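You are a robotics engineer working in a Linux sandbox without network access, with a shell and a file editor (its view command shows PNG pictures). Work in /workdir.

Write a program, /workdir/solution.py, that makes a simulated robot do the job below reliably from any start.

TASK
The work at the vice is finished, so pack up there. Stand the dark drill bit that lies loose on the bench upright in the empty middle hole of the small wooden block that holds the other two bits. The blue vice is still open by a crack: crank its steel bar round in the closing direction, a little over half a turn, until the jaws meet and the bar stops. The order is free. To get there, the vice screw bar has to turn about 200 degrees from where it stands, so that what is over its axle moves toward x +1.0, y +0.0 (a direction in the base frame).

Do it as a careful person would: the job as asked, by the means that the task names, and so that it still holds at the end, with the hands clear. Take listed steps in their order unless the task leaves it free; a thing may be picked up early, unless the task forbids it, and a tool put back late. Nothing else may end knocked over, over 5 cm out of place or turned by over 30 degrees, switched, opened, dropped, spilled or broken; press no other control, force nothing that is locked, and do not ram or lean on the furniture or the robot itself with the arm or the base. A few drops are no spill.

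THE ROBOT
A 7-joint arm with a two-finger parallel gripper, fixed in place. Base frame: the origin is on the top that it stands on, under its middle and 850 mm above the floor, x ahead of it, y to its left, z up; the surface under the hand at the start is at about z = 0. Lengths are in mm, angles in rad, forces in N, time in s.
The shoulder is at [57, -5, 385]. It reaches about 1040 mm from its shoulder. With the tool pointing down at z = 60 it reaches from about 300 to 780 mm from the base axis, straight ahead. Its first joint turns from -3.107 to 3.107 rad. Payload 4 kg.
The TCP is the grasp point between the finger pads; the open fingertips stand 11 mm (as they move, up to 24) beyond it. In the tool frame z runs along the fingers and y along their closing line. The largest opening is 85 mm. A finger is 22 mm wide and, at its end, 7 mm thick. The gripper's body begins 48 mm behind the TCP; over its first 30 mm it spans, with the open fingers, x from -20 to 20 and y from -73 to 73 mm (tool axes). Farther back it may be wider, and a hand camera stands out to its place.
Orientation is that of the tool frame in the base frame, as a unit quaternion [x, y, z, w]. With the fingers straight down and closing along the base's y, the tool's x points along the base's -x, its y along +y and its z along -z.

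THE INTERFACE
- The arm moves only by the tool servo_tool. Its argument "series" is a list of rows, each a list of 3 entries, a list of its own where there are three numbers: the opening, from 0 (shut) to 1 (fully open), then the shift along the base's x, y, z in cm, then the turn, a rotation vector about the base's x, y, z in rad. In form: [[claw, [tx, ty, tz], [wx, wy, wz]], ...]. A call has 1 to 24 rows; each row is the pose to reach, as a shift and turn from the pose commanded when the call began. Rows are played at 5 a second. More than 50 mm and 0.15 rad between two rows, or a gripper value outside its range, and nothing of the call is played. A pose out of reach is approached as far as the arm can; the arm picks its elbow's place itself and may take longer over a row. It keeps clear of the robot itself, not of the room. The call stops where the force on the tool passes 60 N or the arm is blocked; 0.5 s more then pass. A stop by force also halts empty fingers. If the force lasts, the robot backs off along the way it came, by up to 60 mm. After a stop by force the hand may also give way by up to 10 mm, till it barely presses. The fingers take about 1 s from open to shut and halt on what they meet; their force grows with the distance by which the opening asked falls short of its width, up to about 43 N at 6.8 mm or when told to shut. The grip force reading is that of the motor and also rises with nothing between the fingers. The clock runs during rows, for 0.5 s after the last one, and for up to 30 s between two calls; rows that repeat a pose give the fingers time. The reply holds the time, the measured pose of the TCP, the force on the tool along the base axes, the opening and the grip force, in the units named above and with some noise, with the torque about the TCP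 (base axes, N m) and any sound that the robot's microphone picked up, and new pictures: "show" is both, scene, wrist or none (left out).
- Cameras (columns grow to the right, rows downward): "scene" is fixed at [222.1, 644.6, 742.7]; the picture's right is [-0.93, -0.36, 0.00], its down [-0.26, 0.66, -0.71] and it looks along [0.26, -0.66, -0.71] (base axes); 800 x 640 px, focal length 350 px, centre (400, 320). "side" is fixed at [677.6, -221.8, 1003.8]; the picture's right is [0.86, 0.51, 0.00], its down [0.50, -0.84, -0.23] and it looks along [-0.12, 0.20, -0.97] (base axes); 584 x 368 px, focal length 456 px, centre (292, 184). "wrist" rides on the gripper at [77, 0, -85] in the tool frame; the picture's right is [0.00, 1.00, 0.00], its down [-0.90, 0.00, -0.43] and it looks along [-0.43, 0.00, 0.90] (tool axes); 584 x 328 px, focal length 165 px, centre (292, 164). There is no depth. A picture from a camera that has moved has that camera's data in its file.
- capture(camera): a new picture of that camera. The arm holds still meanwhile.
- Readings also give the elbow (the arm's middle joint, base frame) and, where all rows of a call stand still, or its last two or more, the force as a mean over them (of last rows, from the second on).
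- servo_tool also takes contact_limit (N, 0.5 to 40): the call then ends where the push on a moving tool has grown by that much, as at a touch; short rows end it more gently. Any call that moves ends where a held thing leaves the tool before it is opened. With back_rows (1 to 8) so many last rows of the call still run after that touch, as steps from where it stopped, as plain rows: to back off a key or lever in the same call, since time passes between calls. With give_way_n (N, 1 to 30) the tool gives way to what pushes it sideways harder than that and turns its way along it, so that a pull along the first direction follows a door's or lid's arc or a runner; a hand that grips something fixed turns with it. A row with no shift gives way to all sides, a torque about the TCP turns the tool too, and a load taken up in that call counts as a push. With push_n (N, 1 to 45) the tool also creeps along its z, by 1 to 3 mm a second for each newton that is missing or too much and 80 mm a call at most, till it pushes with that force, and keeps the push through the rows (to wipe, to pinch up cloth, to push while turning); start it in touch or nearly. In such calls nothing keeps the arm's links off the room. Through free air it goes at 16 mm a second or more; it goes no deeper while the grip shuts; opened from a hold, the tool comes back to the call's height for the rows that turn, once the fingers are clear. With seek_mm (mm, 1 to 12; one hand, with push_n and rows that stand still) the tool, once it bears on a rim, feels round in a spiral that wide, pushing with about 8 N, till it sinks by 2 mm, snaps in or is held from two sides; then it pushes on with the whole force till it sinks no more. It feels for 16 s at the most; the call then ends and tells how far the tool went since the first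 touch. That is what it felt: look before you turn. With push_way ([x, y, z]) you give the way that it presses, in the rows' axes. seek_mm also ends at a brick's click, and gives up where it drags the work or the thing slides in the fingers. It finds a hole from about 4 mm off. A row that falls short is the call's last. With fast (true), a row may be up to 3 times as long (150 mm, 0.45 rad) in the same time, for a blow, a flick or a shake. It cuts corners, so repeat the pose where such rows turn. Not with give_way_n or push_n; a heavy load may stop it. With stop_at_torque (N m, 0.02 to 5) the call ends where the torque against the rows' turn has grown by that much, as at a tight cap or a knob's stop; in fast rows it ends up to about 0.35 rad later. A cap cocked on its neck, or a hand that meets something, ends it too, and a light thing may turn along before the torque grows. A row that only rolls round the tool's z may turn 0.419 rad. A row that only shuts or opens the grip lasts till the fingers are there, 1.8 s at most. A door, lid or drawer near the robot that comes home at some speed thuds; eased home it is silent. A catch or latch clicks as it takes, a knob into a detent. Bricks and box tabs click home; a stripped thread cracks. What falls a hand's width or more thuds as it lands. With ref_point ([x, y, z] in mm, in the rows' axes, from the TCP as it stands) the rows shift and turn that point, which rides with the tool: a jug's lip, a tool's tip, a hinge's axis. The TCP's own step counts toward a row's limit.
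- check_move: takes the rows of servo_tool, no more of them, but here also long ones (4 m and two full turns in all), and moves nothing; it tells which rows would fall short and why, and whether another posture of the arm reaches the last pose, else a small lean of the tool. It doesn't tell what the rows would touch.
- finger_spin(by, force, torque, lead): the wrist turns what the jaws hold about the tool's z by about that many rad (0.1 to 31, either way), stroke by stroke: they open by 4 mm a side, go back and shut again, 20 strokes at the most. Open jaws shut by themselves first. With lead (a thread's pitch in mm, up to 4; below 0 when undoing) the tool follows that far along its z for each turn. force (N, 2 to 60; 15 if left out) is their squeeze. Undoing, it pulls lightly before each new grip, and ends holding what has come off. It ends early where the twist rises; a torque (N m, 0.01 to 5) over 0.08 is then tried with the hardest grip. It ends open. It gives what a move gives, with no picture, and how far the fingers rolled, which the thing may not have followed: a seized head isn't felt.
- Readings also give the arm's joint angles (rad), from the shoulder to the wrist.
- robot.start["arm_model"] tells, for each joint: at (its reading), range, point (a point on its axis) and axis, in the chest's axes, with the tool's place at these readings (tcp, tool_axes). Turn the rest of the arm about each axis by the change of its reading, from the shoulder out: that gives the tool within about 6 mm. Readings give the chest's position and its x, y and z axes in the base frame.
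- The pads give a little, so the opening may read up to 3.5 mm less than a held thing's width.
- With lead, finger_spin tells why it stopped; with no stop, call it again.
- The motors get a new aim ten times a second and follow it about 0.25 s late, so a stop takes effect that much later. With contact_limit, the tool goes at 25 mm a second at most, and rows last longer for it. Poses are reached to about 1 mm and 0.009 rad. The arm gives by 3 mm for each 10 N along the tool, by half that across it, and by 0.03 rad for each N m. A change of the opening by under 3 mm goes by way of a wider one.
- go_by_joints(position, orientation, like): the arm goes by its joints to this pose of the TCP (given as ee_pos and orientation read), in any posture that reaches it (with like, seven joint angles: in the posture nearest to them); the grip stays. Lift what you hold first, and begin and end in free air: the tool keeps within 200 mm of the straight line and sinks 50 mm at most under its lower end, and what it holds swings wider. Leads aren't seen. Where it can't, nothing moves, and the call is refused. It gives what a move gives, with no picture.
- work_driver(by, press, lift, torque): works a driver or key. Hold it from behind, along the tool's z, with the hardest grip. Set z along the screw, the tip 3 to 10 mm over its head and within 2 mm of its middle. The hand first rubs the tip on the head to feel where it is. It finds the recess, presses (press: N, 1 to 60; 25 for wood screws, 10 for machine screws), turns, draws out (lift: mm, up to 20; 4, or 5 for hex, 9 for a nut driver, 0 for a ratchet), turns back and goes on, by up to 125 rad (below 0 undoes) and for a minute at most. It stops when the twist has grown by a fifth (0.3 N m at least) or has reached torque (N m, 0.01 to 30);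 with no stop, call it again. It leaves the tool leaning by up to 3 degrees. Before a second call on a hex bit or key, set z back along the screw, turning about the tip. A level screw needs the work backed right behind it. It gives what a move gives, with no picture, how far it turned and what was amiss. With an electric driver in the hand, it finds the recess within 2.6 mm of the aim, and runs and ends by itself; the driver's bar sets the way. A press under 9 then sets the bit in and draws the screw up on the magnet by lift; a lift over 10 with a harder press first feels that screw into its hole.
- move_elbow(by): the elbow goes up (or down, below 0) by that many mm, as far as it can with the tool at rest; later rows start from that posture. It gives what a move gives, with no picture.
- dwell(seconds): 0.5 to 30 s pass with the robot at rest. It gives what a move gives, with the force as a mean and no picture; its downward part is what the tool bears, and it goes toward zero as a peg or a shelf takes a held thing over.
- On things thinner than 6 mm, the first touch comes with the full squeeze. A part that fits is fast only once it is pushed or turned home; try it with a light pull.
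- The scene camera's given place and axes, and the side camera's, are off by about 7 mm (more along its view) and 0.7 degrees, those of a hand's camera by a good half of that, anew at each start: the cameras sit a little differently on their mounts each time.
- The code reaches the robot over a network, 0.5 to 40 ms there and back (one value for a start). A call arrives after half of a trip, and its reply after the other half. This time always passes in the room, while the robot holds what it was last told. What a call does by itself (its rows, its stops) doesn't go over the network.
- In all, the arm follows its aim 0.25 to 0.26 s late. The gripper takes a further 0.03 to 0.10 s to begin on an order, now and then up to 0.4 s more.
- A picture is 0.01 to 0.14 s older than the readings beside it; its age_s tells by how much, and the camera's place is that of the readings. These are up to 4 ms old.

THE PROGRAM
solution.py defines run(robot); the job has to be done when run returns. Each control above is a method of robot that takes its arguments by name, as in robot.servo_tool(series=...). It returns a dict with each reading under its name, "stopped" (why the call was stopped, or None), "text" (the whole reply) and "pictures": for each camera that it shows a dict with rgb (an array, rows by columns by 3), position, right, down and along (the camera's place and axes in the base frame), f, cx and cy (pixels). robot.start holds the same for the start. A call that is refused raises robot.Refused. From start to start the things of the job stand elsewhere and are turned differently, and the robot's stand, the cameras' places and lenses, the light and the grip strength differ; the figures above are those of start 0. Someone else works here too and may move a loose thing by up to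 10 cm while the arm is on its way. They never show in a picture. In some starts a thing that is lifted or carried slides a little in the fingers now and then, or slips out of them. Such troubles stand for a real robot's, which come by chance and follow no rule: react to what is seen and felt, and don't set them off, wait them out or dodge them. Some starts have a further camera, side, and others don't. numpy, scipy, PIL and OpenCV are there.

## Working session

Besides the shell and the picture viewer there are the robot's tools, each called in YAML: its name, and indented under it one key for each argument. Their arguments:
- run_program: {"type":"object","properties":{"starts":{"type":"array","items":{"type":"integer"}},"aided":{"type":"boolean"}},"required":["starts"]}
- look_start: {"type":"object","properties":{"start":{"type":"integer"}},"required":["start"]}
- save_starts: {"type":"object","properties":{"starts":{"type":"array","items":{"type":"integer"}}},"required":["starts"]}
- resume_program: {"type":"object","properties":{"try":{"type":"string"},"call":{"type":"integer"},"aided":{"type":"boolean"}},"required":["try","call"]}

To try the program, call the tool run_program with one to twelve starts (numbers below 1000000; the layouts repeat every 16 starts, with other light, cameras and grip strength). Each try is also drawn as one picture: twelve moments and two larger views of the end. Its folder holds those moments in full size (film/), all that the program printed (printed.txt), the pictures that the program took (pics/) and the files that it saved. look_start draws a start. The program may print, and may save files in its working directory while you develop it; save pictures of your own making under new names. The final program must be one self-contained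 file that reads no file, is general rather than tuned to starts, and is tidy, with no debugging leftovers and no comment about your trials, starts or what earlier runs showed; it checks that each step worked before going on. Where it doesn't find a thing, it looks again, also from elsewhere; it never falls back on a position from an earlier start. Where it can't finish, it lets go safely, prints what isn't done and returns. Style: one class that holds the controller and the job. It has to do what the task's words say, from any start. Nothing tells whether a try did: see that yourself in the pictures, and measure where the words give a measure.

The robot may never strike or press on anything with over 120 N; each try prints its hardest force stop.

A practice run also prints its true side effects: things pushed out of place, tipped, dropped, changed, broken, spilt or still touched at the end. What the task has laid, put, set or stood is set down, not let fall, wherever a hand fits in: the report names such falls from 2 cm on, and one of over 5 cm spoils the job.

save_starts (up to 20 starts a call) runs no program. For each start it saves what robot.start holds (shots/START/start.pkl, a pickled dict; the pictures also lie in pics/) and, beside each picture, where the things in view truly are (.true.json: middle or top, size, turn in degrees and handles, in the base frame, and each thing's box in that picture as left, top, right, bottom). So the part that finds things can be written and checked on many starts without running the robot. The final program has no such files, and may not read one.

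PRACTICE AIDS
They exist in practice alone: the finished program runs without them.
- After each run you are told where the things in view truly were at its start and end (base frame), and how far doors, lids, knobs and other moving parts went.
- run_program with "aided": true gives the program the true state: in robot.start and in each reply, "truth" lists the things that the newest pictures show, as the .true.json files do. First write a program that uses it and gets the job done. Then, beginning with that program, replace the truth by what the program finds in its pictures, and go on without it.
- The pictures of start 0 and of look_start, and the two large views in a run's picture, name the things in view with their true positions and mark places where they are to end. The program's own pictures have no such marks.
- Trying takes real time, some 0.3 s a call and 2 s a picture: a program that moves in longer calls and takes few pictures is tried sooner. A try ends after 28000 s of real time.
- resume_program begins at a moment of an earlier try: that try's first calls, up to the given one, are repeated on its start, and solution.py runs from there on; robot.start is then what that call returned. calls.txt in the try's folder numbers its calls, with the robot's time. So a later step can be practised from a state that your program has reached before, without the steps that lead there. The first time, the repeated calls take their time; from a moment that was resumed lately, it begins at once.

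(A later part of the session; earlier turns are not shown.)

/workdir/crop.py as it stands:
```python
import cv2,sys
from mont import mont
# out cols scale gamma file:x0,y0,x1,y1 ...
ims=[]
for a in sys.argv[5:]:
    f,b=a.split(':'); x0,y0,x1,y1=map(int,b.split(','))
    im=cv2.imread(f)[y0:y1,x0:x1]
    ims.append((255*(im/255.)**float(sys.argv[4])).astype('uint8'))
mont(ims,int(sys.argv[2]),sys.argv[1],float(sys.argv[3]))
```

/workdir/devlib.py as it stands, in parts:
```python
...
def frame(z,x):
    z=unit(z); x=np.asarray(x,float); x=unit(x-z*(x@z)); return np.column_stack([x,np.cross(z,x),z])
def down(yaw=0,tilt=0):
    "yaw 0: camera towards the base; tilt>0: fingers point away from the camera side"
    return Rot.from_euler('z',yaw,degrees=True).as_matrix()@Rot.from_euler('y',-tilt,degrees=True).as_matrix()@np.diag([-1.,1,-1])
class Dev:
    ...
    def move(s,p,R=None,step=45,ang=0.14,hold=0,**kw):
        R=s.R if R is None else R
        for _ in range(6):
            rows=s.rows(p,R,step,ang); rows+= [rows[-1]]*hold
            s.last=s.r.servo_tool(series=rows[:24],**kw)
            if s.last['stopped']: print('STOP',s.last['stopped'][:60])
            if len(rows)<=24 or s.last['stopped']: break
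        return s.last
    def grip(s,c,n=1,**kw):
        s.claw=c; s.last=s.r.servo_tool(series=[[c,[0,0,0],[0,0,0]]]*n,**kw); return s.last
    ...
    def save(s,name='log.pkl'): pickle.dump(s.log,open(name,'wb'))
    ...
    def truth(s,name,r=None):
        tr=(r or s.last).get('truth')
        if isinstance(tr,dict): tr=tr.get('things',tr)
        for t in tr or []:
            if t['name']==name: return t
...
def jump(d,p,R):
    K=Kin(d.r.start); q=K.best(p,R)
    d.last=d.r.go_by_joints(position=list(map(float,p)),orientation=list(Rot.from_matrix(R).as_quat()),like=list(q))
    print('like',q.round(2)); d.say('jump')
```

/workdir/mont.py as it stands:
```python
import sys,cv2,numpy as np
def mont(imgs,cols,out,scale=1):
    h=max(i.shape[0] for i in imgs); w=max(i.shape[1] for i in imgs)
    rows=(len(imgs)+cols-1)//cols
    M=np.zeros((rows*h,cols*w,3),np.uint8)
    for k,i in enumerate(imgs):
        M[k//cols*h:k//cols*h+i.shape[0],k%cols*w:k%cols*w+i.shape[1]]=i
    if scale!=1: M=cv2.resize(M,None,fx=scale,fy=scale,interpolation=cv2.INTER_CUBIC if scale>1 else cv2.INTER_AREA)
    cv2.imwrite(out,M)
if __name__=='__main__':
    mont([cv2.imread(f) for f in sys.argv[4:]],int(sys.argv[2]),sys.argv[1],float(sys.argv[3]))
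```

```bash
cd /workdir; cat > e5.py <<'E'
def Rz(a): return Rot.from_euler('z',a,degrees=True).as_matrix()
def run(robot):
    d=Dev(robot); out=open('out.txt','w')
    def bit(tag,n=1):
        d.last=robot.servo_tool(series=[[d.claw,[0,0,0],[0,0,0]]]*n,show='wrist')
        t=d.truth('medium drill bit')
        if t: print('  ',tag,d.last['t'],t['centre'],t['yaw'],t['tilt'],'tool',(d.R.T@(t['centre']-d.p)).round(1),d.last['ee_pos'][2],d.last['finger_gap'],d.last['finger_force'],file=out,flush=True)
        return t
    b0=np.array(d.truth('medium drill bit')['centre'])
    R=down(90,0)
    jump(d,b0+[-50,-50,250],R)
    for claw,off in((0,24),(0,24),(0,0),(0.035,24),(0.035,0),(0,24),(0,0),(0.035,24)):
        d.grip(0.25)
        t=bit('find'); b=np.array(t['centre']); a=(t['yaw']+90)%180-90
        print('claw',claw,'off',off,file=out)
        R=down(90+a,0); n=Rz(a)@[0,1,0]
        p=b+n*off+[0,0,21]
        d.move(p+[0,0,40],R); d.move(p+[0,0,5],R)
        d.move(p+[0,0,-4],R,contact_limit=3,step=2)
        d.grip(claw,2); bit('shut')
        home=np.array([b0[0],-65+off,24.]); R=down(90,0)
        d.move(d.p+[0,-5,20],d.R,step=8); bit('up')
        for k,v in enumerate(([-0,0,45],[-90,10,45],[0,0,45],[-90,10,45],[0,0,45])):
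            if d.last['finger_gap']<4: print('LOST',file=out); break
            d.move(home+v,R,step=15); bit('c%d'%k)
        else:
            d.move(home+[0,0,0.5],R,step=10); d.grip(0.25,1)
        d.move(home+[0,0,100],R)
E
sed -i "s/            if s.last\['stopped'\]: print/            if s.last['stopped'] and 'as much as' not in s.last['stopped']: print/" devlib.py; cat devlib.py e5.py > solution.py
```

```text
(no output)
```

run_program:
  starts: [2,3]
  aided: true

```text
start 2: the program ran to its end; ended at 136 s after 121 calls; force stops 0; side effects: none; picture: runs/007_start2/film.png
truly, at the start (base frame, mm): medium drill bit middle [651.0, -28.0, 3.0], turned 180.0 degrees; bit block slot top [689.0, -494.0, 7.0], turned 8.0 degrees; vice screw bar middle [830.0, 198.0, 46.0], turned to 200.0 degrees (shut 0.0, open 200.0); timber batten middle [520.0, 50.0, 20.0], turned -178.0 degrees; marked pine block middle [500.0, -140.0, 18.0], turned -176.0 degrees; rusty steel plate middle [760.0, -160.0, 6.0], turned 175.0 degrees; wire wheel middle [700.0, -280.0, 25.0], turned 180.0 degrees; vice jaw middle [830.0, 123.0, 70.0], slid to 3.3 (shut 0.0, open 80.0); eye bolt middle [785.0, -265.0, 4.0], turned -75.0 degrees; cardboard box lid middle [265.0, -248.0, 76.0], turned -175.0 degrees
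truly, at the end (base frame, mm): medium drill bit middle [640.0, -68.0, 3.0], turned 180.0 degrees; bit block slot top [689.0, -494.0, 7.0], turned 8.0 degrees; vice screw bar middle [830.0, 198.0, 46.0], turned to 200.0 degrees (shut 0.0, open 200.0); timber batten middle [520.0, 50.0, 20.0], turned -178.0 degrees; rusty steel plate middle [760.0, -160.0, 6.0], turned 175.0 degrees; marked pine block middle [500.0, -140.0, 18.0], turned -176.0 degrees; vice jaw middle [830.0, 123.0, 70.0], slid to 3.3 (shut 0.0, open 80.0); wire wheel middle [700.0, -280.0, 25.0], turned 180.0 degrees; eye bolt middle [785.0, -265.0, 4.0], turned -75.0 degrees; bolt middle [890.0, -260.0, 9.0], turned -152.0 degrees; coach bolt middle [820.0, -350.0, 12.0], turned -20.0 degrees; cardboard box lid middle [265.0, -248.0, 76.0], turned -175.0 degrees
truly, parts that move: vice screw bar turns from 0 (shut) to 200 (open) degrees: 200 at the start, 200 to 200 on the way, 200 at the end; vice jaw slides from 0 (shut) to 80 (open) mm: 3.3 at the start, 3.3 to 3.3 on the way, 3.3 at the end
like [-0.1   0.69  0.08  1.37 -0.06  1.09 -1.38]
jump t 4.3 p [600.5, -78.2, 253.1] F [-0.5, -0.5, -0.5] T [0.04, 0.01, -0.02] gap 85.2 0.0 q [-0.089, 0.691, 0.098, 1.363, -0.068, 1.093, -1.374]
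STOP stopped in row 3: the held thing left the tool; the commande
STOP stopped in row 3: the held thing left the tool; the commande

start 3: the program ran to its end; ended at 188 s after 157 calls; force stops 0; side effects: none; picture: runs/007_start3/film.png
truly, at the start (base frame, mm): medium drill bit middle [601.0, -28.0, 3.0], turned 180.0 degrees; bit block slot top [467.0, -305.0, 7.0], turned -14.0 degrees; vice screw bar middle [780.0, 198.0, 46.0], turned to 200.0 degrees (shut 0.0, open 200.0); timber batten middle [470.0, 50.0, 20.0], turned -178.0 degrees; vice jaw middle [780.0, 123.0, 70.0], slid to 3.3 (shut 0.0, open 80.0); marked pine block middle [450.0, -140.0, 18.0], turned -176.0 degrees; rusty steel plate middle [710.0, -160.0, 6.0], turned 175.0 degrees
truly, at the end (base frame, mm): medium drill bit middle [602.0, -68.0, 3.0], turned 0.0 degrees; bit block slot top [467.0, -305.0, 7.0], turned -14.0 degrees; vice screw bar middle [780.0, 198.0, 46.0], turned to 200.0 degrees (shut 0.0, open 200.0); timber batten middle [470.0, 50.0, 20.0], turned -178.0 degrees; rusty steel plate middle [710.0, -160.0, 6.0], turned 175.0 degrees; marked pine block middle [450.0, -140.0, 18.0], turned -176.0 degrees; vice jaw middle [780.0, 123.0, 70.0], slid to 3.3 (shut 0.0, open 80.0); wire wheel middle [650.0, -280.0, 25.0], turned 180.0 degrees; eye bolt middle [735.0, -265.0, 4.0], turned -75.0 degrees; thick drill bit middle [508.0, -315.0, 61.0], turned -14.0 degrees; drill bit block middle [467.0, -305.0, 15.0], turned -14.0 degrees; thin drill bit middle [426.0, -295.0, 49.0], turned -14.0 degrees; bolt middle [840.0, -260.0, 9.0], turned -152.0 degrees; coach bolt middle [770.0, -350.0, 12.0], turned -20.0 degrees; cardboard box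 lid middle [215.0, -248.0, 76.0], turned -175.0 degrees
truly, parts that move: vice screw bar turns from 0 (shut) to 200 (open) degrees: 200 at the start, 200 to 200 on the way, 200 at the end; vice jaw slides from 0 (shut) to 80 (open) mm: 3.3 at the start, 3.3 to 3.3 on the way, 3.3 at the end
like [-0.1   0.59  0.09  1.56 -0.06  0.99 -1.36]
jump t 11.7 p [550.8, -78.1, 252.9] F [0.9, -0.1, -0.4] T [0.01, -0.01, 0.01] gap 85.4 0.0 q [-0.072, 0.59, 0.138, 1.562, -0.087, 0.997, -1.335]
STOP stopped in row 7: the held thing left the tool; the commande
```

```bash
cd /workdir; for R in $(ls -d runs/* | tail -2); do echo $R; grep -v find $R/out.txt | sed 's/\.0\b//g; s/  */ /g' | awk '/claw/{printf "\n"} {printf "%s |", $0}' | sed -E 's/[0-9.]+ \[[-0-9, ]+\] -?[0-9]+ //g; s/ tool//g'; echo; done
```

```text
runs/007_start2

claw 0 off 24 | shut 90 [23.5 0.5 21.4] 24.4 5.4 33.3 | up 90 [23.8 -0. 21. ] 44 5.4 33.4 | c0 90 [26.4 -0. 65.3] 68.3 0 28.2 |LOST |
claw 0 off 24 | shut 90 [25.2 -0.4 21.2] 24.3 5.8 33.7 | up 90 [25.1 0. 20.6] 45.7 5.8 33.3 | c0 91 [25.1 0.3 20.6] 67.6 5.8 33.7 | c1 91 [25.3 0.6 20.5] 70.5 5.8 33.6 | c2 91 [25. -0.2 21.2] 68.1 5.8 33.4 | c3 90 [24.8 -0.4 20.9] 69.9 5.8 33.5 | c4 89 [25.2 -0.1 22.1] 68.2 5.8 33 |
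claw 0 off 0 | shut 90 [-2.1 0.1 21.3] 24.3 5.9 33.8 | up 90 [-1.2 0.3 40. ] 43 0 28.3 |LOST |
claw 0.035 off 24 | shut 90 [23.4 -0.4 21.2] 24.1 5.6 12.3 | up 90 [22.6 -0.7 41.3] 44.3 2.8 0 |LOST |
claw 0.035 off 0 | shut 90 [ 0.4 -0.4 21.4] 24.4 5.9 33.7 | up 90 [-0.1 0.5 41.5] 44.5 3 0.1 |LOST |
claw 0 off 24 | shut 90 [23.5 0.1 21.2] 24.2 5.7 33.9 | up 90 [23.7 -0.1 21.6] 44.6 5.7 33.4 | c0 90 [23.3 0.4 21.3] 67.4 5.7 33.6 | c1 90 [23.7 -0.5 21.8] 68.7 5.7 33.7 | c2 90 [23.9 -0.2 20.9] 69.9 5.7 33.1 | c3 90 [24. 0.1 21. ] 68 5.7 33.3 | c4 90 [24. 0.1 21.1] 70 5.7 33.1 |
claw 0 off 0 | shut 90 [ 0.1 0.4 21.4] 24.4 5.4 33.4 | up 90 [ 0.6 0. 21. ] 44 5.4 33.5 | c0 90 [-0.2 0.1 21.6] 68.6 5.4 33.3 | c1 90 [ 0.3 -0.2 21.1] 70.1 5.4 33.3 | c2 90 [ 0.4 0.3 21.5] 68.5 5.4 33.4 | c3 90 [ 0.5 -0.5 22. ] 69 5.4 33.5 | c4 90 [-1.8 15.2 66.9] 69.9 0 27.8 |
claw 0.035 off 24 | shut 90 [24.7 -0.3 21.2] 24.3 5.6 32.7 | up 90 [24.5 -0.1 21.8] 43.9 5.6 33 | c0 90 [27. 10.2 66.6] 69.7 1.7 0.1 |LOST |
runs/007_start3

claw 0 off 24 | shut 90 [24.5 -0.5 21.2] 24.2 5.8 25.5 | up 90 [24.6 0.4 21.1] 44 5.8 25 | c0 90 [24.7 0.4 21.1] 69.2 5.8 25.2 | c1 90 [ 31.9 -57.3 65. ] 68.1 0.2 19.8 |LOST |
claw 0 off 24 | shut 90 [23.5 -0.1 21.4] 24.3 5.4 25.8 | up 90 [23.5 0.2 21.4] 44.4 5.4 25.5 | c0 90 [23.5 0.4 21.3] 68.3 5.4 24.9 | c1 90 [24. -0.3 21.2] 69.2 5.4 25.5 | c2 90 [23.9 0.6 21.9] 68.9 5.4 25.9 | c3 90 [23.5 -0.1 21.8] 68.7 5.4 25.5 | c4 89 [23.7 -0.4 22.1] 69.1 5.4 25.6 |
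claw 0 off 0 | shut 90 [ 0.1 0.5 21.4] 24.4 5.7 25.6 | up 90 [-0.2 -0.1 20.8] 43.8 5.7 25.6 | c0 91 [-0.7 0.3 20.4] 69.4 5.7 25.3 | c1 90 [-0.3 0.2 20.4] 68.4 5.7 25.3 | c2 90 [-0.2 -0. 20.5] 69.5 5.7 24.9 | c3 90 [ 0.1 0.3 20.2] 68.2 5.7 25 | c4 90 [ 0.2 -0.3 21.1] 70.1 5.7 25.6 |
claw 0.035 off 24 | shut 90 [25.2 0.3 21.4] 24.3 5.7 25.5 | up 90 [25. 0.3 21.2] 44.2 5.7 25.3 | c0 90 [24.5 -0.3 21.7] 68.7 5.7 25.6 | c1 89 [24.7 -0.4 22.3] 69.3 5.7 25.2 | c2 89 [25.5 0. 22.4] 68.4 5.7 25.2 | c3 87 [24.8 -0. 23.5] 69.5 5.7 25.3 | c4 87 [24.8 -0.4 22.9] 68.9 5.7 25.4 |
claw 0.035 off 0 | shut 90 [ 0.2 -0.1 21.5] 24.5 5.8 25.8 | up 90 [ 0.4 -0.2 21. ] 44 5.8 25.5 | c0 90 [ 0.1 0.1 21.5] 68.5 5.8 25.6 | c1 90 [-0.2 0.2 21.7] 68.7 5.8 25.6 | c2 90 [-0.3 0.2 21.5] 69.5 5.8 25.5 | c3 90 [ 0.3 -0.3 21.4] 69.4 5.8 25.4 | c4 90 [ 0. -0.3 21.8] 68.8 5.8 25.6 |
claw 0 off 24 | shut 90 [23.8 -0.2 21.2] 24.2 5.6 25.7 | up 90 [23.1 -0.3 21.4] 43.4 5.6 25.8 | c0 90 [23.9 0.4 21. ] 69 5.6 25.5 | c1 91 [23.6 -0.4 21.7] 68.6 5.6 25.3 | c2 90 [23.8 0.4 21.5] 69.5 5.6 25.8 | c3 90 [23.5 -0.2 21.3] 68.3 5.6 25.8 | c4 90 [23.8 -0.2 21.7] 69.8 5.6 25.2 |
claw 0 off 0 | shut 90 [-0.3 -0.2 21.2] 24.2 5.4 25.4 | up 90 [ 0. -0.5 21.4] 44.4 5.4 25.7 | c0 90 [ 0. 0. 21.4] 68.4 5.4 25.3 | c1 90 [-0.6 -0.5 21.1] 69.1 5.4 25.4 | c2 90 [-0.2 0.3 21. ] 69 5.4 25.4 | c3 90 [-0.1 -0.4 21. ] 69 5.4 25.7 | c4 90 [-0.5 0.3 20.8] 68.8 5.4 25.7 |
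claw 0.035 off 24 | shut 90 [24.1 -0.6 21.3] 24.3 5.6 26.1 | up 90 [22.3 -0.8 40.9] 43.9 3 0.1 |LOST |
```

```bash
cd /workdir; cat > e6.py <<'E'
def Rz(a): return Rot.from_euler('z',a,degrees=True).as_matrix()
def run(robot):
    d=Dev(robot); out=open('out.txt','w')
    def bit(tag,n=1):
        d.last=robot.servo_tool(series=[[d.claw,[0,0,0],[0,0,0]]]*n,show='wrist')
        t=d.truth('medium drill bit')
        if t and tag!='find': print(tag,t['tilt'],*(d.R.T@(t['centre']-d.p)).round(1),d.last['finger_gap'],end=' | ',file=out,flush=True)
        return t
    b0=np.array(d.truth('medium drill bit')['centre']); pine=d.truth('marked pine block')
    R=down(90,0)
    jump(d,b0+[-50,-50,250],R)
    def pick(off,press):
        d.grip(0.25)
        t=bit('find'); b=np.array(t['centre']); a=(t['yaw']+90)%180-90
        R=down(90+a,0); n=Rz(a)@[0,1,0]
        p=b+n*off+[0,0,21]
        d.move(p+[0,0,40],R); d.move(p+[0,0,5],R)
        d.move(p+[0,0,-4],R,contact_limit=3,step=2)
        if press: d.last=robot.servo_tool(series=[[d.claw,[0,0,-press/10],[0,0,0]]]*2)
        d.grip(0,2); print('\npress',press,d.last['ee_pos'][2],d.last['wrist_force'][2],end=' ',file=out); bit('shut')
    for press in(0,4,0,4,0,4):
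        off=24; pick(off,press)
        home=np.array([b0[0],-65+off,24.]); R=down(90,0)
        d.move(d.p+[0,-5,20],d.R,step=8); bit('up')
        for k,v in enumerate(([-0,0,45],[-90,10,45],[0,0,45],[-90,10,45],[0,0,45])):
            if d.last['finger_gap']<4: print('LOST',end='',file=out); break
            d.move(home+v,R,step=15)
        else:
            bit('end'); d.move(home+[0,0,0.5],R,step=10); d.grip(0.25,1)
        d.move(home+[0,0,100],R)
    for k in range(5):
        pick(24,2)
        a=pine['yaw']+180; n=Rz(a)@[0,1,0]; u=Rz(a)@[1,0,0]
        edge=np.array(pine['centre'])*[1,1,0]+45*n+60*u+[0,0,35]
        R=down(90+a,0); p=edge+n*(38-47+off)+[0,0,3+21]
        d.move(d.p+[0,0,42]); d.move(p+[0,0,7],R); d.move(p,R,step=4); bit('rest')
        if d.last['finger_gap']>4: break
        d.move(home+[0,0,100],R)
    d.grip(0.13,2); R2=down(90+a,-50); g=edge+n*24+[0,0,3]
    d.move(d.p+n*6,R,step=10); d.move(g-R2@[0,0,11],R2,ang=0.1); d.grip(0,2); print(file=out); bit('deep')
    d.move(d.p+[0,0,40],R2,step=15); bit('up'); d.move(d.p+[0,0,70],down(90+a,40)); bit('upright')
    p=d.p
    for k in range(16):
        d.move(p+[[90,-20,0],[0,0,30]][k%2],step=[15,45][k//8]); bit('m')
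        if d.last['finger_gap']<4: break
E
cat devlib.py e6.py > solution.py
```

```text
(no output)
```

run_program:
  starts: [2,5]
  aided: true

```text
start 2: the program ran to its end; ended at 153 s after 125 calls; force stops 0; side effects: none; picture: runs/008_start2/film.png
truly, at the start (base frame, mm): medium drill bit middle [651.0, -28.0, 3.0], turned 180.0 degrees; bit block slot top [689.0, -494.0, 7.0], turned 8.0 degrees; vice screw bar middle [830.0, 198.0, 46.0], turned to 200.0 degrees (shut 0.0, open 200.0); timber batten middle [520.0, 50.0, 20.0], turned -178.0 degrees; marked pine block middle [500.0, -140.0, 18.0], turned -176.0 degrees; rusty steel plate middle [760.0, -160.0, 6.0], turned 175.0 degrees; wire wheel middle [700.0, -280.0, 25.0], turned 180.0 degrees; vice jaw middle [830.0, 123.0, 70.0], slid to 3.3 (shut 0.0, open 80.0); eye bolt middle [785.0, -265.0, 4.0], turned -75.0 degrees; cardboard box lid middle [265.0, -248.0, 76.0], turned -175.0 degrees
truly, at the end (base frame, mm): medium drill bit middle [714.0, -44.0, 3.0], turned 75.0 degrees; bit block slot top [689.0, -494.0, 7.0], turned 8.0 degrees; vice screw bar middle [830.0, 198.0, 46.0], turned to 200.0 degrees (shut 0.0, open 200.0); rusty steel plate middle [760.0, -160.0, 6.0], turned 175.0 degrees; marked pine block middle [500.0, -140.0, 18.0], turned -176.0 degrees; timber batten middle [520.0, 50.0, 20.0], turned -178.0 degrees; wire wheel middle [700.0, -280.0, 25.0], turned 180.0 degrees; eye bolt middle [785.0, -265.0, 4.0], turned -75.0 degrees; vice jaw middle [830.0, 123.0, 70.0], slid to 3.3 (shut 0.0, open 80.0); bolt middle [890.0, -260.0, 9.0], turned -152.0 degrees; coach bolt middle [820.0, -350.0, 12.0], turned -20.0 degrees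; cardboard box lid middle [265.0, -248.0, 76.0], turned -175.0 degrees; thick drill bit middle [730.0, -488.0, 61.0], turned 8.0 degrees; drill bit block middle [689.0, -494.0, 15.0], turned 8.0 degrees
truly, parts that move: vice screw bar turns from 0 (shut) to 200 (open) degrees: 200 at the start, 200 to 200 on the way, 200 at the end; vice jaw slides from 0 (shut) to 80 (open) mm: 3.3 at the start, 3.3 to 3.3 on the way, 3.3 at the end
like [-0.1   0.69  0.08  1.37 -0.06  1.09 -1.38]
jump t 4.3 p [601.1, -78.1, 253.2] F [-0.5, -0.5, -0.5] T [0.04, 0.01, -0.02] gap 85.2 0.0 q [-0.091, 0.693, 0.094, 1.361, -0.065, 1.093, -1.377]
STOP stopped in row 3: the held thing left the tool; the commande
STOP stopped in row 4: the held thing left the tool; the commande

start 5: the program ran to its end; ended at 200 s after 165 calls; force stops 0; side effects: bit is still touched; picture: runs/008_start5/film.png
truly, at the start (base frame, mm): medium drill bit middle [651.0, -28.0, 3.0], turned 180.0 degrees; bit block slot top [618.0, -313.0, 7.0], turned -115.0 degrees; vice screw bar middle [830.0, 198.0, 46.0], turned to 200.0 degrees (shut 0.0, open 200.0); marked pine block middle [500.0, -140.0, 18.0], turned -176.0 degrees; thick drill bit middle [600.0, -351.0, 61.0], turned -115.0 degrees; cardboard box lid middle [265.0, -248.0, 76.0], turned -175.0 degrees; drill bit block middle [618.0, -313.0, 15.0], turned -115.0 degrees; wire wheel middle [700.0, -280.0, 25.0], turned 180.0 degrees; timber batten middle [520.0, 50.0, 20.0], turned -178.0 degrees; rusty steel plate middle [760.0, -160.0, 6.0], turned 175.0 degrees
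truly, at the end (base frame, mm): medium drill bit middle [554.0, -50.0, 142.0], turned -153.0 degrees; bit block slot top [618.0, -313.0, 7.0], turned -115.0 degrees; vice screw bar middle [830.0, 198.0, 46.0], turned to 200.0 degrees (shut 0.0, open 200.0); marked pine block middle [500.0, -140.0, 18.0], turned -176.0 degrees; timber batten middle [520.0, 50.0, 20.0], turned -178.0 degrees; rusty steel plate middle [760.0, -160.0, 6.0], turned 175.0 degrees; drill bit block middle [618.0, -313.0, 15.0], turned -115.0 degrees; wire wheel middle [700.0, -280.0, 25.0], turned 180.0 degrees; thick drill bit middle [600.0, -351.0, 61.0], turned -115.0 degrees; vice jaw middle [830.0, 123.0, 70.0], slid to 3.3 (shut 0.0, open 80.0); eye bolt middle [785.0, -265.0, 4.0], turned -75.0 degrees; cardboard box lid middle [265.0, -248.0, 76.0], turned -175.0 degrees; coach bolt middle [820.0, -350.0, 12.0], turned -20.0 degrees; bolt middle [890.0, -260.0, 9.0], turned -152.0 degrees
truly, parts that move: vice screw bar turns from 0 (shut) to 200 (open) degrees: 200 at the start, 200 to 200 on the way, 200 at the end; vice jaw slides from 0 (shut) to 80 (open) mm: 3.3 at the start, 3.3 to 3.3 on the way, 3.3 at the end
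like [-0.1   0.69  0.08  1.37 -0.06  1.09 -1.38]
jump t 3.9 p [601.2, -77.5, 252.8] F [0.2, 0.4, 0.0] T [0.03, 0.06, 0.04] gap 85.3 0.0 q [-0.08, 0.691, 0.11, 1.367, -0.075, 1.089, -1.372]
```

```bash
cd /workdir; for R in $(ls -d runs/* | tail -2); do echo $R; cat $R/out.txt; echo; done
```

```text
runs/008_start2

press 0 24.3 -0.8 shut 90 24.0 -0.4 21.2 5.4 | up 90 23.7 0.5 20.8 5.4 | end 90 24.4 -0.0 21.5 5.4 | 
press 4 24.2 7.6 shut 90 24.3 -0.0 21.2 5.6 | up 90 21.4 -0.6 37.0 0.0 | LOST
press 0 24.2 1.0 shut 90 23.5 0.3 21.2 5.6 | up 90 23.7 -0.4 21.1 5.6 | LOST
press 4 24.2 7.4 shut 90 22.9 -0.1 21.2 5.6 | up 90 22.9 0.2 21.3 5.6 | end 90 23.1 -0.3 21.7 5.6 | 
press 0 24.6 0.9 shut 90 22.6 -0.1 21.5 5.6 | up 90 22.4 -0.4 21.1 5.6 | end 90 22.1 -0.3 20.9 5.6 | 
press 4 24.3 7.4 shut 90 24.6 -0.2 21.3 5.7 | up 90 24.5 0.3 20.9 5.7 | end 90 23.9 -0.2 21.1 5.7 | 
press 2 24.2 4.4 shut 90 23.5 0.5 21.2 5.4 | rest 90 23.8 -0.2 21.0 5.4 | 
deep 91 21.6 -0.3 37.2 5.8 | up 91 21.4 -0.2 37.1 5.8 | upright 1 21.3 0.1 37.3 5.8 | m 1 22.4 -0.0 38.4 5.8 | m 1 22.4 0.3 38.2 5.8 | m 90 74.7 -73.4 133.8 0.0 | 
runs/008_start5

press 0 24.2 0.7 shut 90 23.1 -0.3 21.1 5.1 | up 90 23.4 0.0 21.6 5.1 | end 90 22.6 -0.1 20.9 5.1 | 
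press 4 24.3 7.5 shut 90 24.8 0.2 21.3 5.7 | up 90 24.6 -0.6 20.8 5.7 | end 90 24.5 -0.1 21.5 5.7 | 
press 0 24.4 0.6 shut 91 24.3 -0.2 21.4 5.8 | up 91 23.5 -0.4 21.4 5.8 | end 91 23.5 0.4 21.3 5.8 | 
press 4 24.3 8.3 shut 90 21.3 -0.1 21.3 5.4 | up 90 21.2 0.0 20.7 5.4 | end 90 21.6 -0.6 21.2 5.4 | 
press 0 24.3 -1.5 shut 90 22.8 -0.5 21.4 5.7 | up 90 22.4 -0.5 21.1 5.7 | end 90 22.3 0.5 20.9 5.7 | 
press 4 24.2 8.6 shut 90 25.2 0.4 21.2 5.6 | up 90 24.5 0.3 21.5 5.6 | end 90 24.8 0.1 21.2 5.6 | 
press 2 24.3 4.7 shut 90 24.9 -0.5 21.3 5.5 | rest 90 24.6 -0.3 20.8 5.5 | 
deep 91 22.4 0.5 38.1 5.6 | up 91 22.2 -0.4 37.8 5.6 | upright 1 22.2 -0.2 37.6 5.6 | m 1 22.6 -0.3 37.4 5.6 | m 1 22.5 -0.0 37.1 5.6 | m 1 22.3 -0.2 36.9 5.6 | m 1 22.4 -0.3 37.2 5.6 | m 1 22.5 -0.2 37.0 5.6 | m 1 22.4 0.1 37.3 5.6 | m 1 22.6 -0.1 37.5 5.6 | m 1 22.0 0.3 37.6 5.6 | m 1 23.0 0.2 37.4 5.6 | m 1 22.8 -0.2 37.4 5.6 | m 1 22.1 0.2 37.7 5.6 | m 1 22.5 0.3 37.4 5.6 | m 1 22.3 0.4 37.7 5.6 | m 1 22.0 0.7 37.4 5.6 | m 1 22.5 -0.0 37.4 5.6 | m 1 22.7 0.5 37.4 5.6 | 
```

```bash
cd /workdir
python3 - <<'E'
import json,numpy as np
def ray(f,u,v):
    c=json.load(open(f)); d=np.array(c['along'])+np.array(c['right'])*(u-c['cx'])/c['f']+np.array(c['down'])*(v-c['cy'])/c['f']
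    return np.array(c['position']),d/np.linalg.norm(d)
def tri(rs):
    A=sum(np.eye(3)-np.outer(d,d) for o,d in rs); b=sum((np.eye(3)-np.outer(d,d))@o for o,d in rs); return np.linalg.solve(A,b)
P='runs/002_start0/pics/'
a=tri([ray(P+'025_wrist.json',180+454/4,60+(543-480)/4),ray(P+'027_wrist.json',150+(933-640)/4,80+(570-480)/4)])
b=tri([ray(P+'025_wrist.json',180+458/4,60+(898-480)/4),ray(P+'027_wrist.json',150+(1190-640)/4,80+(904-480)/4)])
print(a,b,(a+b)/2,np.linalg.norm(a-b),np.degrees(np.arctan2(*(b-a)[[2,0]])))
E
cat > e7.py <<'E'
def run(robot):
    d=Dev(robot)
    def at(tag,cam,yaw,tilt):
        R=down(yaw,tilt); d.move(np.array(cam)-R@[77,0,-85],R,hold=1,show='wrist'); d.log.append((tag,d.last))
        print(tag,d.last['stopped'],d.last['joint angles'])
    R=down(90,-8); jump(d,np.array([540,-480,340])-R@[77,0,-85],R)
    at('s',[540,-480,340],90,-8)
    at('s',[540,-330,340],90,-8)
    at('s',[540,-180,340],90,-8)
    at('s',[540,-30,340],90,-8)
    at('s',[560,120,340],90,-8)
    at('s',[740,150,320],150,5)
    at('s',[740,0,320],180,0)
    at('s',[720,-150,320],210,0)
    at('s',[690,-280,320],240,-5)
    at('s',[660,-420,320],240,-8)
    at('s',[600,-250,340],180,-20)
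    at('v',[760,130,290],150,15)
    at('v',[760,290,260],200,15)
    at('v',[700,210,270],180,25)
    d.save()
E
cat devlib.py e7.py > solution.py
```

```text
[757.69978253 200.2544341   18.38386153] [899.94934577 201.62678191  71.6906427 ] [828.82456415 200.940608    45.03725212] 151.91587968615394 20.543047321587903
```

run_program:
  starts: [1,3]
  aided: true

```text
start 1: the program ran to its end; ended at 33 s after 15 calls; force stops 0; side effects: none; picture: runs/009_start1/film.png
truly, at the start (base frame, mm): medium drill bit middle [651.0, -28.0, 3.0], turned 180.0 degrees; bit block slot top [533.0, -261.0, 7.0], turned 141.0 degrees; vice screw bar middle [830.0, 198.0, 46.0], turned to 200.0 degrees (shut 0.0, open 200.0); cardboard box lid middle [265.0, -248.0, 76.0], turned -175.0 degrees; sealed battery middle [247.0, -492.0, 48.0], turned -179.0 degrees; thick drill bit middle [500.0, -235.0, 61.0], turned 141.0 degrees; drill chuck middle [90.0, -254.0, 36.0], turned to 0.0 degrees (shut 0.0, open 360.0); drill plug middle [92.0, -193.0, 21.0], turned 32.0 degrees; card scrap middle [139.0, -155.0, 2.0], turned -160.0 degrees; drill bit block middle [533.0, -261.0, 15.0], turned 141.0 degrees; grey drill cord middle [-1.0, -283.0, 57.0]; long card packer middle [33.0, -335.0, 21.0], turned -175.0 degrees; marked pine block middle [500.0, -140.0, 18.0], turned -176.0 degrees; mower battery middle [217.0, -625.0, 79.0], turned -179.0 degrees; cream charger black clamp lever middle [45.0, -413.0, 7.0], turned to -0.0 degrees (shut 0.0, open 28.0); cardboard drill box middle [10.0, -269.0, 37.0], turned -175.0 degrees
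truly, at the end (base frame, mm): medium drill bit middle [651.0, -28.0, 3.0], turned 180.0 degrees; bit block slot top [533.0, -261.0, 7.0], turned 141.0 degrees; vice screw bar middle [830.0, 198.0, 46.0], turned to 200.0 degrees (shut 0.0, open 200.0); timber batten middle [520.0, 50.0, 20.0], turned -178.0 degrees; vice jaw middle [830.0, 123.0, 70.0], slid to 3.3 (shut 0.0, open 80.0); marked pine block middle [500.0, -140.0, 18.0], turned -176.0 degrees
truly, parts that move: vice screw bar turns from 0 (shut) to 200 (open) degrees: 200 at the start, 200 to 200 on the way, 200 at the end; drill chuck turns from 0 (shut) to 360 (open) degrees: 0 at the start, 0 to 0 on the way, 0 at the end; cream charger black clamp lever turns from 0 (shut) to 28 (open) degrees: -0 at the start, -0 to -0 on the way, -0 at the end; vice jaw slides from 0 (shut) to 80 (open) mm: 3.3 at the start, 3.3 to 3.3 on the way, 3.3 at the end
like [-0.63  0.84  0.06  1.1   0.07  1.12 -0.93]
jump t 4.5 p [539.9, -415.1, 244.6] F [0.8, -0.3, -0.8] T [0.01, -0.01, 0.0] gap 85.3 0.1 q [-0.642, 0.843, 0.044, 1.096, 0.084, 1.119, -0.932]
s None [-0.642, 0.841, 0.044, 1.096, 0.084, 1.119, -0.934]
s None [-0.389, 0.665, 0.079, 1.457, 0.099, 0.96, -1.176]
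s None [-0.093, 0.581, 0.099, 1.613, 0.101, 0.93, -1.459]
s None [0.206, 0.581, 0.079, 1.618, 0.112, 0.969, -1.777]
s None [0.454, 0.716, 0.058, 1.358, 0.101, 1.126, -2.03]
s None [0.188, 0.99, -0.255, 0.819, 0.147, 1.41, -0.888]
s None [-0.173, 0.873, -0.367, 1.119, 0.295, 1.199, -0.175]
s None [-0.511, 0.942, -0.494, 1.016, 0.414, 1.269, 0.6]
s None [-0.737, 1.175, -0.763, 0.606, 0.611, 1.491, 1.384]
s None [-0.689, 1.374, -0.73, 0.019, 0.606, 1.766, 1.7]
s None [-0.951, 0.668, -0.592, 1.705, 0.344, 0.567, 0.253]
v None [0.126, 1.189, -0.349, 0.478, 0.133, 1.682, -0.813]
v None [0.346, 1.379, 0.997, 0.037, -1.065, 1.988, -0.304]
v None [0.517, 1.246, 1.011, 0.569, -0.958, 2.004, -0.045]

start 3: the program ran to its end; ended at 40 s after 15 calls; force stops 0; side effects: none; picture: runs/009_start3/film.png
truly, at the start (base frame, mm): medium drill bit middle [601.0, -28.0, 3.0], turned 180.0 degrees; bit block slot top [467.0, -305.0, 7.0], turned -14.0 degrees; vice screw bar middle [780.0, 198.0, 46.0], turned to 200.0 degrees (shut 0.0, open 200.0); timber batten middle [470.0, 50.0, 20.0], turned -178.0 degrees; vice jaw middle [780.0, 123.0, 70.0], slid to 3.3 (shut 0.0, open 80.0); marked pine block middle [450.0, -140.0, 18.0], turned -176.0 degrees; rusty steel plate middle [710.0, -160.0, 6.0], turned 175.0 degrees
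truly, at the end (base frame, mm): medium drill bit middle [601.0, -28.0, 3.0], turned 180.0 degrees; bit block slot top [467.0, -305.0, 7.0], turned -14.0 degrees; vice screw bar middle [780.0, 198.0, 46.0], turned to 200.0 degrees (shut 0.0, open 200.0); vice jaw middle [780.0, 123.0, 70.0], slid to 3.3 (shut 0.0, open 80.0); timber batten middle [470.0, 50.0, 20.0], turned -178.0 degrees; marked pine block middle [450.0, -140.0, 18.0], turned -176.0 degrees; rusty steel plate middle [710.0, -160.0, 6.0], turned 175.0 degrees
truly, parts that move: vice screw bar turns from 0 (shut) to 200 (open) degrees: 200 at the start, 200 to 200 on the way, 200 at the end; vice jaw slides from 0 (shut) to 80 (open) mm: 3.3 at the start, 3.3 to 3.3 on the way, 3.3 at the end
like [-0.63  0.84  0.06  1.1   0.07  1.12 -0.93]
jump t 10.4 p [539.4, -415.9, 245.1] F [0.9, -0.1, -0.4] T [0.01, -0.01, 0.01] gap 85.4 0.0 q [-0.632, 0.845, 0.072, 1.091, 0.056, 1.124, -0.911]
s None [-0.621, 0.841, 0.08, 1.1, 0.061, 1.112, -0.929]
s None [-0.389, 0.668, 0.079, 1.45, 0.098, 0.969, -1.18]
s None [-0.093, 0.579, 0.096, 1.621, 0.103, 0.92, -1.457]
s None [0.202, 0.579, 0.073, 1.62, 0.119, 0.965, -1.78]
s None [0.469, 0.714, 0.079, 1.358, 0.087, 1.127, -2.018]
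s None [0.187, 0.991, -0.255, 0.817, 0.15, 1.412, -0.883]
s None [-0.173, 0.874, -0.374, 1.121, 0.302, 1.197, -0.187]
s None [-0.515, 0.942, -0.501, 1.016, 0.419, 1.271, 0.595]
s None [-0.73, 1.171, -0.728, 0.599, 0.572, 1.491, 1.4]
s None [-0.695, 1.36, -0.695, 0.054, 0.569, 1.751, 1.686]
s None [-0.932, 0.66, -0.56, 1.71, 0.307, 0.557, 0.288]
v None [0.14, 1.182, -0.283, 0.471, 0.075, 1.689, -0.798]
v None [0.342, 1.379, 1.014, 0.037, -1.086, 1.988, -0.297]
v None [0.52, 1.253, 1.03, 0.564, -0.974, 2.011, -0.049]
```

```bash
cd /workdir; R=$(ls -d runs/* | tail -2|head -1); python3 mont.py v/a.png 4 0.75 $(ls $R/pics/*wrist.png | sed -n '2,15p')
```

```text
(no output)
```

View /workdir/v/a.png

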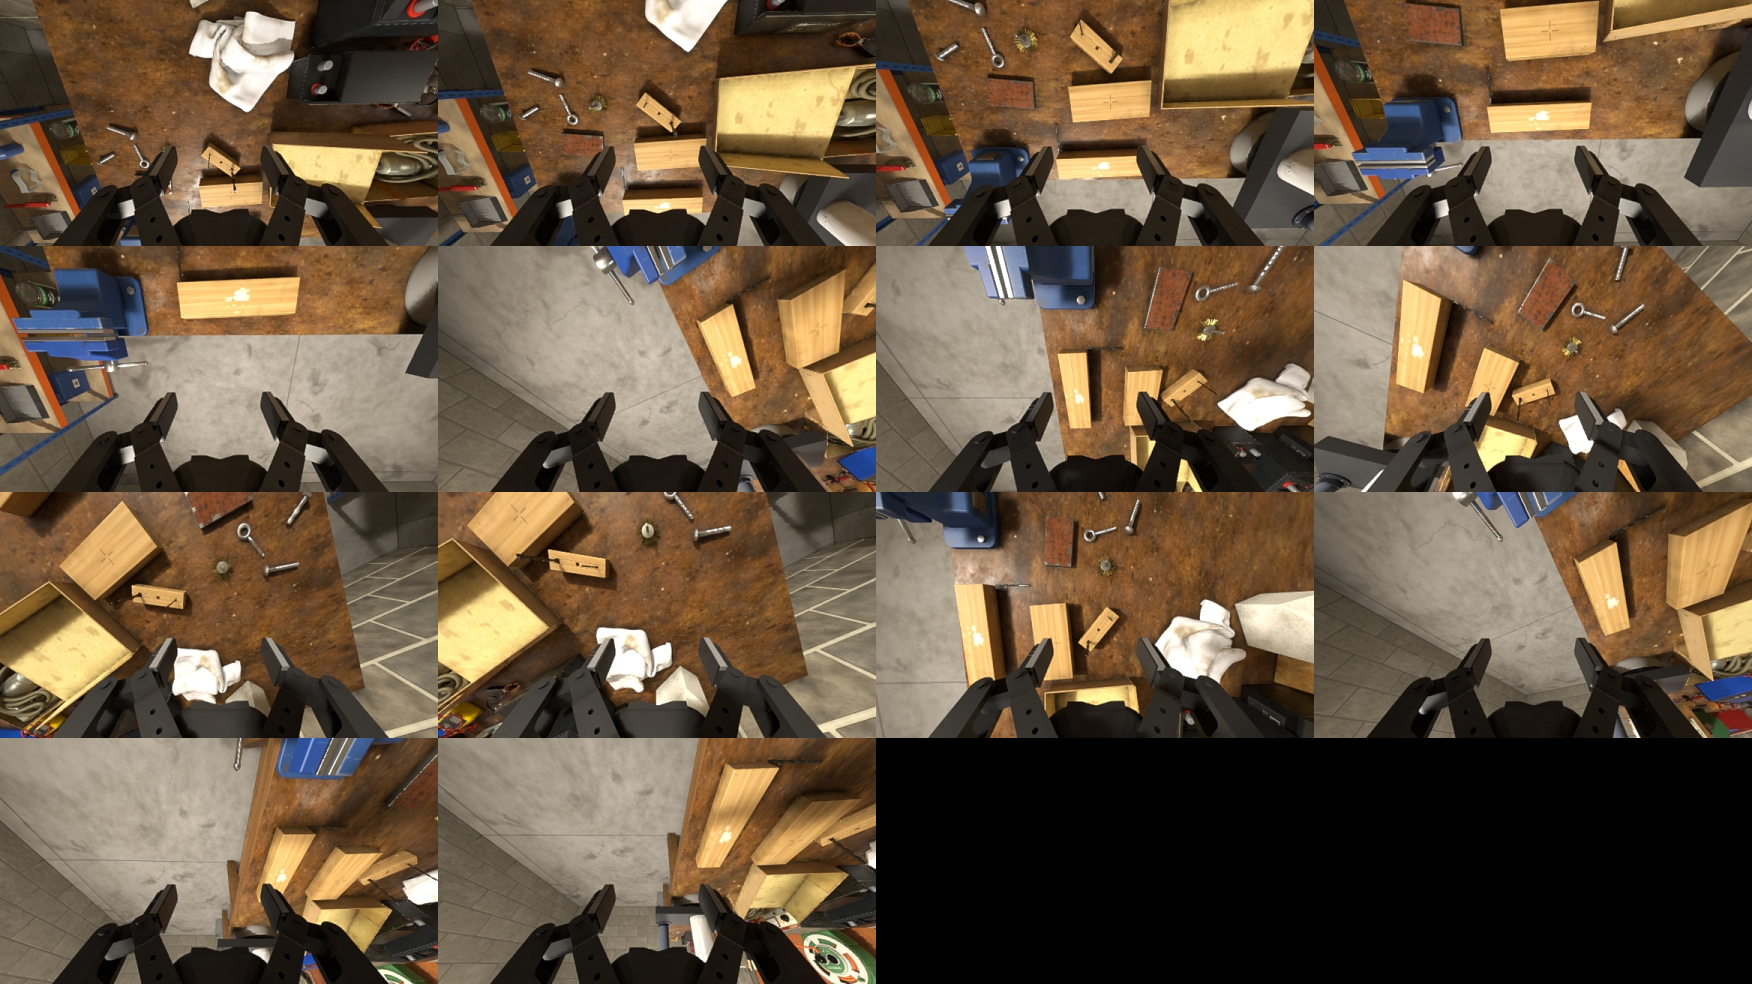

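```bash
cd /workdir
cat > e8.py <<'E'
def run(robot):
    d=Dev(robot); out=open('out.txt','w')
    hub=np.array(d.truth('vice screw bar')['handles'][0])
    def look(cam,tgt,x=(0,0,1)):
        R=frame(np.array(tgt)-cam,x); d.move(np.array(cam)-R@[77,0,-85],R,hold=1,show='wrist'); d.log.append(('v',d.last))
        print('look',d.last['stopped'],d.last['joint angles'],file=out)
    R=down(150,-20); jump(d,[620,0,250],R)
    def looks():
        look(hub+[-170,-120,260],hub); look(hub+[-50,0,260],hub,(1,0,0)); look(hub+[-130,110,190],hub); look(hub+[-210,90,130],hub)
    looks()
    R=down(180,-45)
    def tcp(a): return hub+76*np.array([np.cos(np.radians(a)),0,np.sin(np.radians(a))])-R[:,2]*8
    def st(tag):
        t=d.truth('vice screw bar'); print(tag,t and t['now'],d.last['ee_pos'],d.last['wrist_force'],d.last['torque'],d.last['finger_gap'],d.last['finger_force'],(d.last['stopped'] or '')[:40],file=out,flush=True)
    def stroke(a0,a1,step,**kw):
        d.grip(0.42); d.move(tcp(a0)-R[:,2]*70,R); d.move(tcp(a0)-R[:,2]*25,R); d.move(tcp(a0),R,contact_limit=5,step=5,show='wrist'); st('at')
        d.grip(0.14,3,show='wrist'); st('shut')
        prev=a0
        for a in np.arange(a0-step,a1-.1,-step):
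            rows=[[d.claw,list((tcp(b)-tcp(prev))/10),[0,0,0]] for b in np.linspace(prev,a,5)[1:]]
            d.last=robot.servo_tool(series=rows+[rows[-1]]*2,show='wrist',**kw); st(a); prev=a
            if d.last['stopped']: break
        d.grip(0.42,2); d.move(d.p-R[:,2]*70,R,show='wrist'); st('off')
    stroke(200,45,31)
    d.move(tcp(150)-R[:,2]*90,R)
    stroke(225,165,10,contact_limit=15)
    d.grip(1); looks()
    d.save()
E
cat devlib.py e8.py > solution.py
```

```text
(no output)
```

run_program:
  starts: [0]
  aided: true

```text
start 0: the program ran to its end; ended at 69 s after 36 calls; force stops 0; side effects: none; picture: runs/010_start0/film.png
truly, at the start (base frame, mm): medium drill bit middle [651.0, -28.0, 3.0], turned 180.0 degrees; bit block slot top [574.0, -346.0, 7.0], turned 117.0 degrees; vice screw bar middle [830.0, 198.0, 46.0], turned to 200.0 degrees (shut 0.0, open 200.0); timber batten middle [520.0, 50.0, 20.0], turned -178.0 degrees; marked pine block middle [500.0, -140.0, 18.0], turned -176.0 degrees; vice jaw middle [830.0, 124.0, 70.0], slid to 3.3 (shut 0.0, open 80.0); rusty steel plate middle [760.0, -160.0, 6.0], turned 175.0 degrees; thick drill bit middle [555.0, -308.0, 61.0], turned 117.0 degrees; wire wheel middle [700.0, -280.0, 25.0], turned -180.0 degrees
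truly, at the end (base frame, mm): medium drill bit middle [651.0, -28.0, 3.0], turned 180.0 degrees; bit block slot top [574.0, -346.0, 7.0], turned 117.0 degrees; vice screw bar middle [830.0, 198.0, 46.0], turned to 153.3 degrees (shut 0.0, open 200.0); vice jaw middle [830.0, 123.0, 70.0], slid to 2.6 (shut 0.0, open 80.0); timber batten middle [520.0, 50.0, 20.0], turned -178.0 degrees; rusty steel plate middle [760.0, -160.0, 6.0], turned 175.0 degrees
truly, parts that move: vice screw bar turns from 0 (shut) to 200 (open) degrees: 200 at the start, 153.3 to 200 on the way, 153.3 at the end; vice jaw slides from 0 (shut) to 80 (open) mm: 3.3 at the start, 2.6 to 3.3 on the way, 2.6 at the end
like [ 0.23  0.57  0.17  1.69  0.18  0.61 -0.75]
jump t 10.3 p [620.2, -0.2, 249.7] F [0.4, 0.0, -0.7] T [-0.01, 0.04, 0.01] gap 85.4 0.1 q [0.227, 0.571, 0.18, 1.691, 0.175, 0.604, -0.738]
```

```bash
cd /workdir; R=$(ls -d runs/* | tail -1); cat $R/out.txt; L=($(ls $R/pics/*wrist.png)); python3 mont.py v/a.png 3 1 ${L[@]:1:4} ${L[6]} ${L[11]} ${L[@]: -3:3}
```

```text
look None [-0.501, 0.834, -0.649, 1.869, 0.586, 0.037, 0.185]
look None [0.257, 0.958, -0.143, 0.998, 0.208, 1.016, -0.421]
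look None [0.935, 1.257, 0.504, 0.951, 0.316, 0.934, -1.674]
look None [1.353, 1.489, 0.92, 1.532, 0.511, 0.278, -2.114]
at 200.0 [752.9, 199.6, 25.9] [-0.4, -0.6, 0.3] [-0.01, 0.0, -0.02] 35.7 0.1 
shut 200.0 [752.8, 200.4, 26.9] [0.6, 1.2, -0.5] [0.0, -0.02, 0.04] 11.7 1.1 
169.0 174.0 [749.6, 199.9, 67.2] [-2.4, 1.4, 0.5] [0.1, 0.0, 0.0] 11.7 1.4 
138.0 153.3 [767.8, 199.0, 103.3] [0.1, 0.4, 0.6] [0.04, 0.01, -0.01] 11.6 0.0 
107.0 153.3 [802.2, 199.2, 125.2] [-0.5, -0.3, 0.4] [-0.02, 0.02, 0.0] 11.6 0.1 
76.0 153.3 [842.7, 199.4, 125.6] [-0.9, -0.7, 0.8] [0.03, -0.02, 0.01] 11.6 0.0 
45.0 153.3 [877.9, 201.8, 109.3] [-0.6, 4.1, 4.2] [-0.26, 0.14, -0.14] 11.6 0.1 
off 153.3 [828.8, 200.9, 155.7] [0.3, -1.3, -0.1] [-0.01, -0.03, -0.01] 35.5 0.0 
at 153.3 [770.6, 199.2, -3.1] [0.3, -0.2, 0.0] [-0.03, 0.02, 0.02] 35.5 0.0 
shut 153.3 [770.6, 199.3, -3.0] [-0.9, 0.1, -0.3] [0.02, 0.02, 0.05] 11.6 0.1 
215.0 153.3 [761.9, 198.9, 8.0] [1.0, -0.2, -1.2] [-0.02, -0.03, 0.0] 11.6 0.1 
205.0 153.3 [755.5, 199.6, 19.4] [-0.3, 0.5, 0.1] [-0.02, -0.03, 0.01] 11.6 0.1 
195.0 153.3 [750.6, 198.6, 31.9] [0.6, 0.4, 0.3] [0.03, -0.01, 0.01] 11.6 0.1 
185.0 153.3 [749.0, 199.3, 45.2] [-0.5, -0.8, 0.3] [-0.03, 0.02, 0.02] 11.6 0.0 
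175.0 153.3 [749.1, 199.8, 57.9] [0.1, 0.6, 0.6] [-0.02, 0.0, 0.01] 11.6 0.0 
165.0 153.3 [751.2, 199.2, 70.5] [-0.1, 0.1, -0.1] [-0.04, 0.03, -0.03] 11.6 0.1 
off 153.3 [701.4, 198.6, 119.1] [-0.3, -0.1, -1.1] [-0.03, 0.0, -0.01] 35.6 0.0 
look None [0.639, 1.087, 1.23, 1.915, 1.257, -1.307, -1.175]
look None [0.778, 1.304, 1.52, 1.035, 1.777, -1.482, -2.876]
look None [0.935, 1.428, 1.677, 1.173, 1.663, -1.4, -3.054]
look None [1.059, 1.517, 1.726, 1.337, 1.59, -1.29, -3.056]
```

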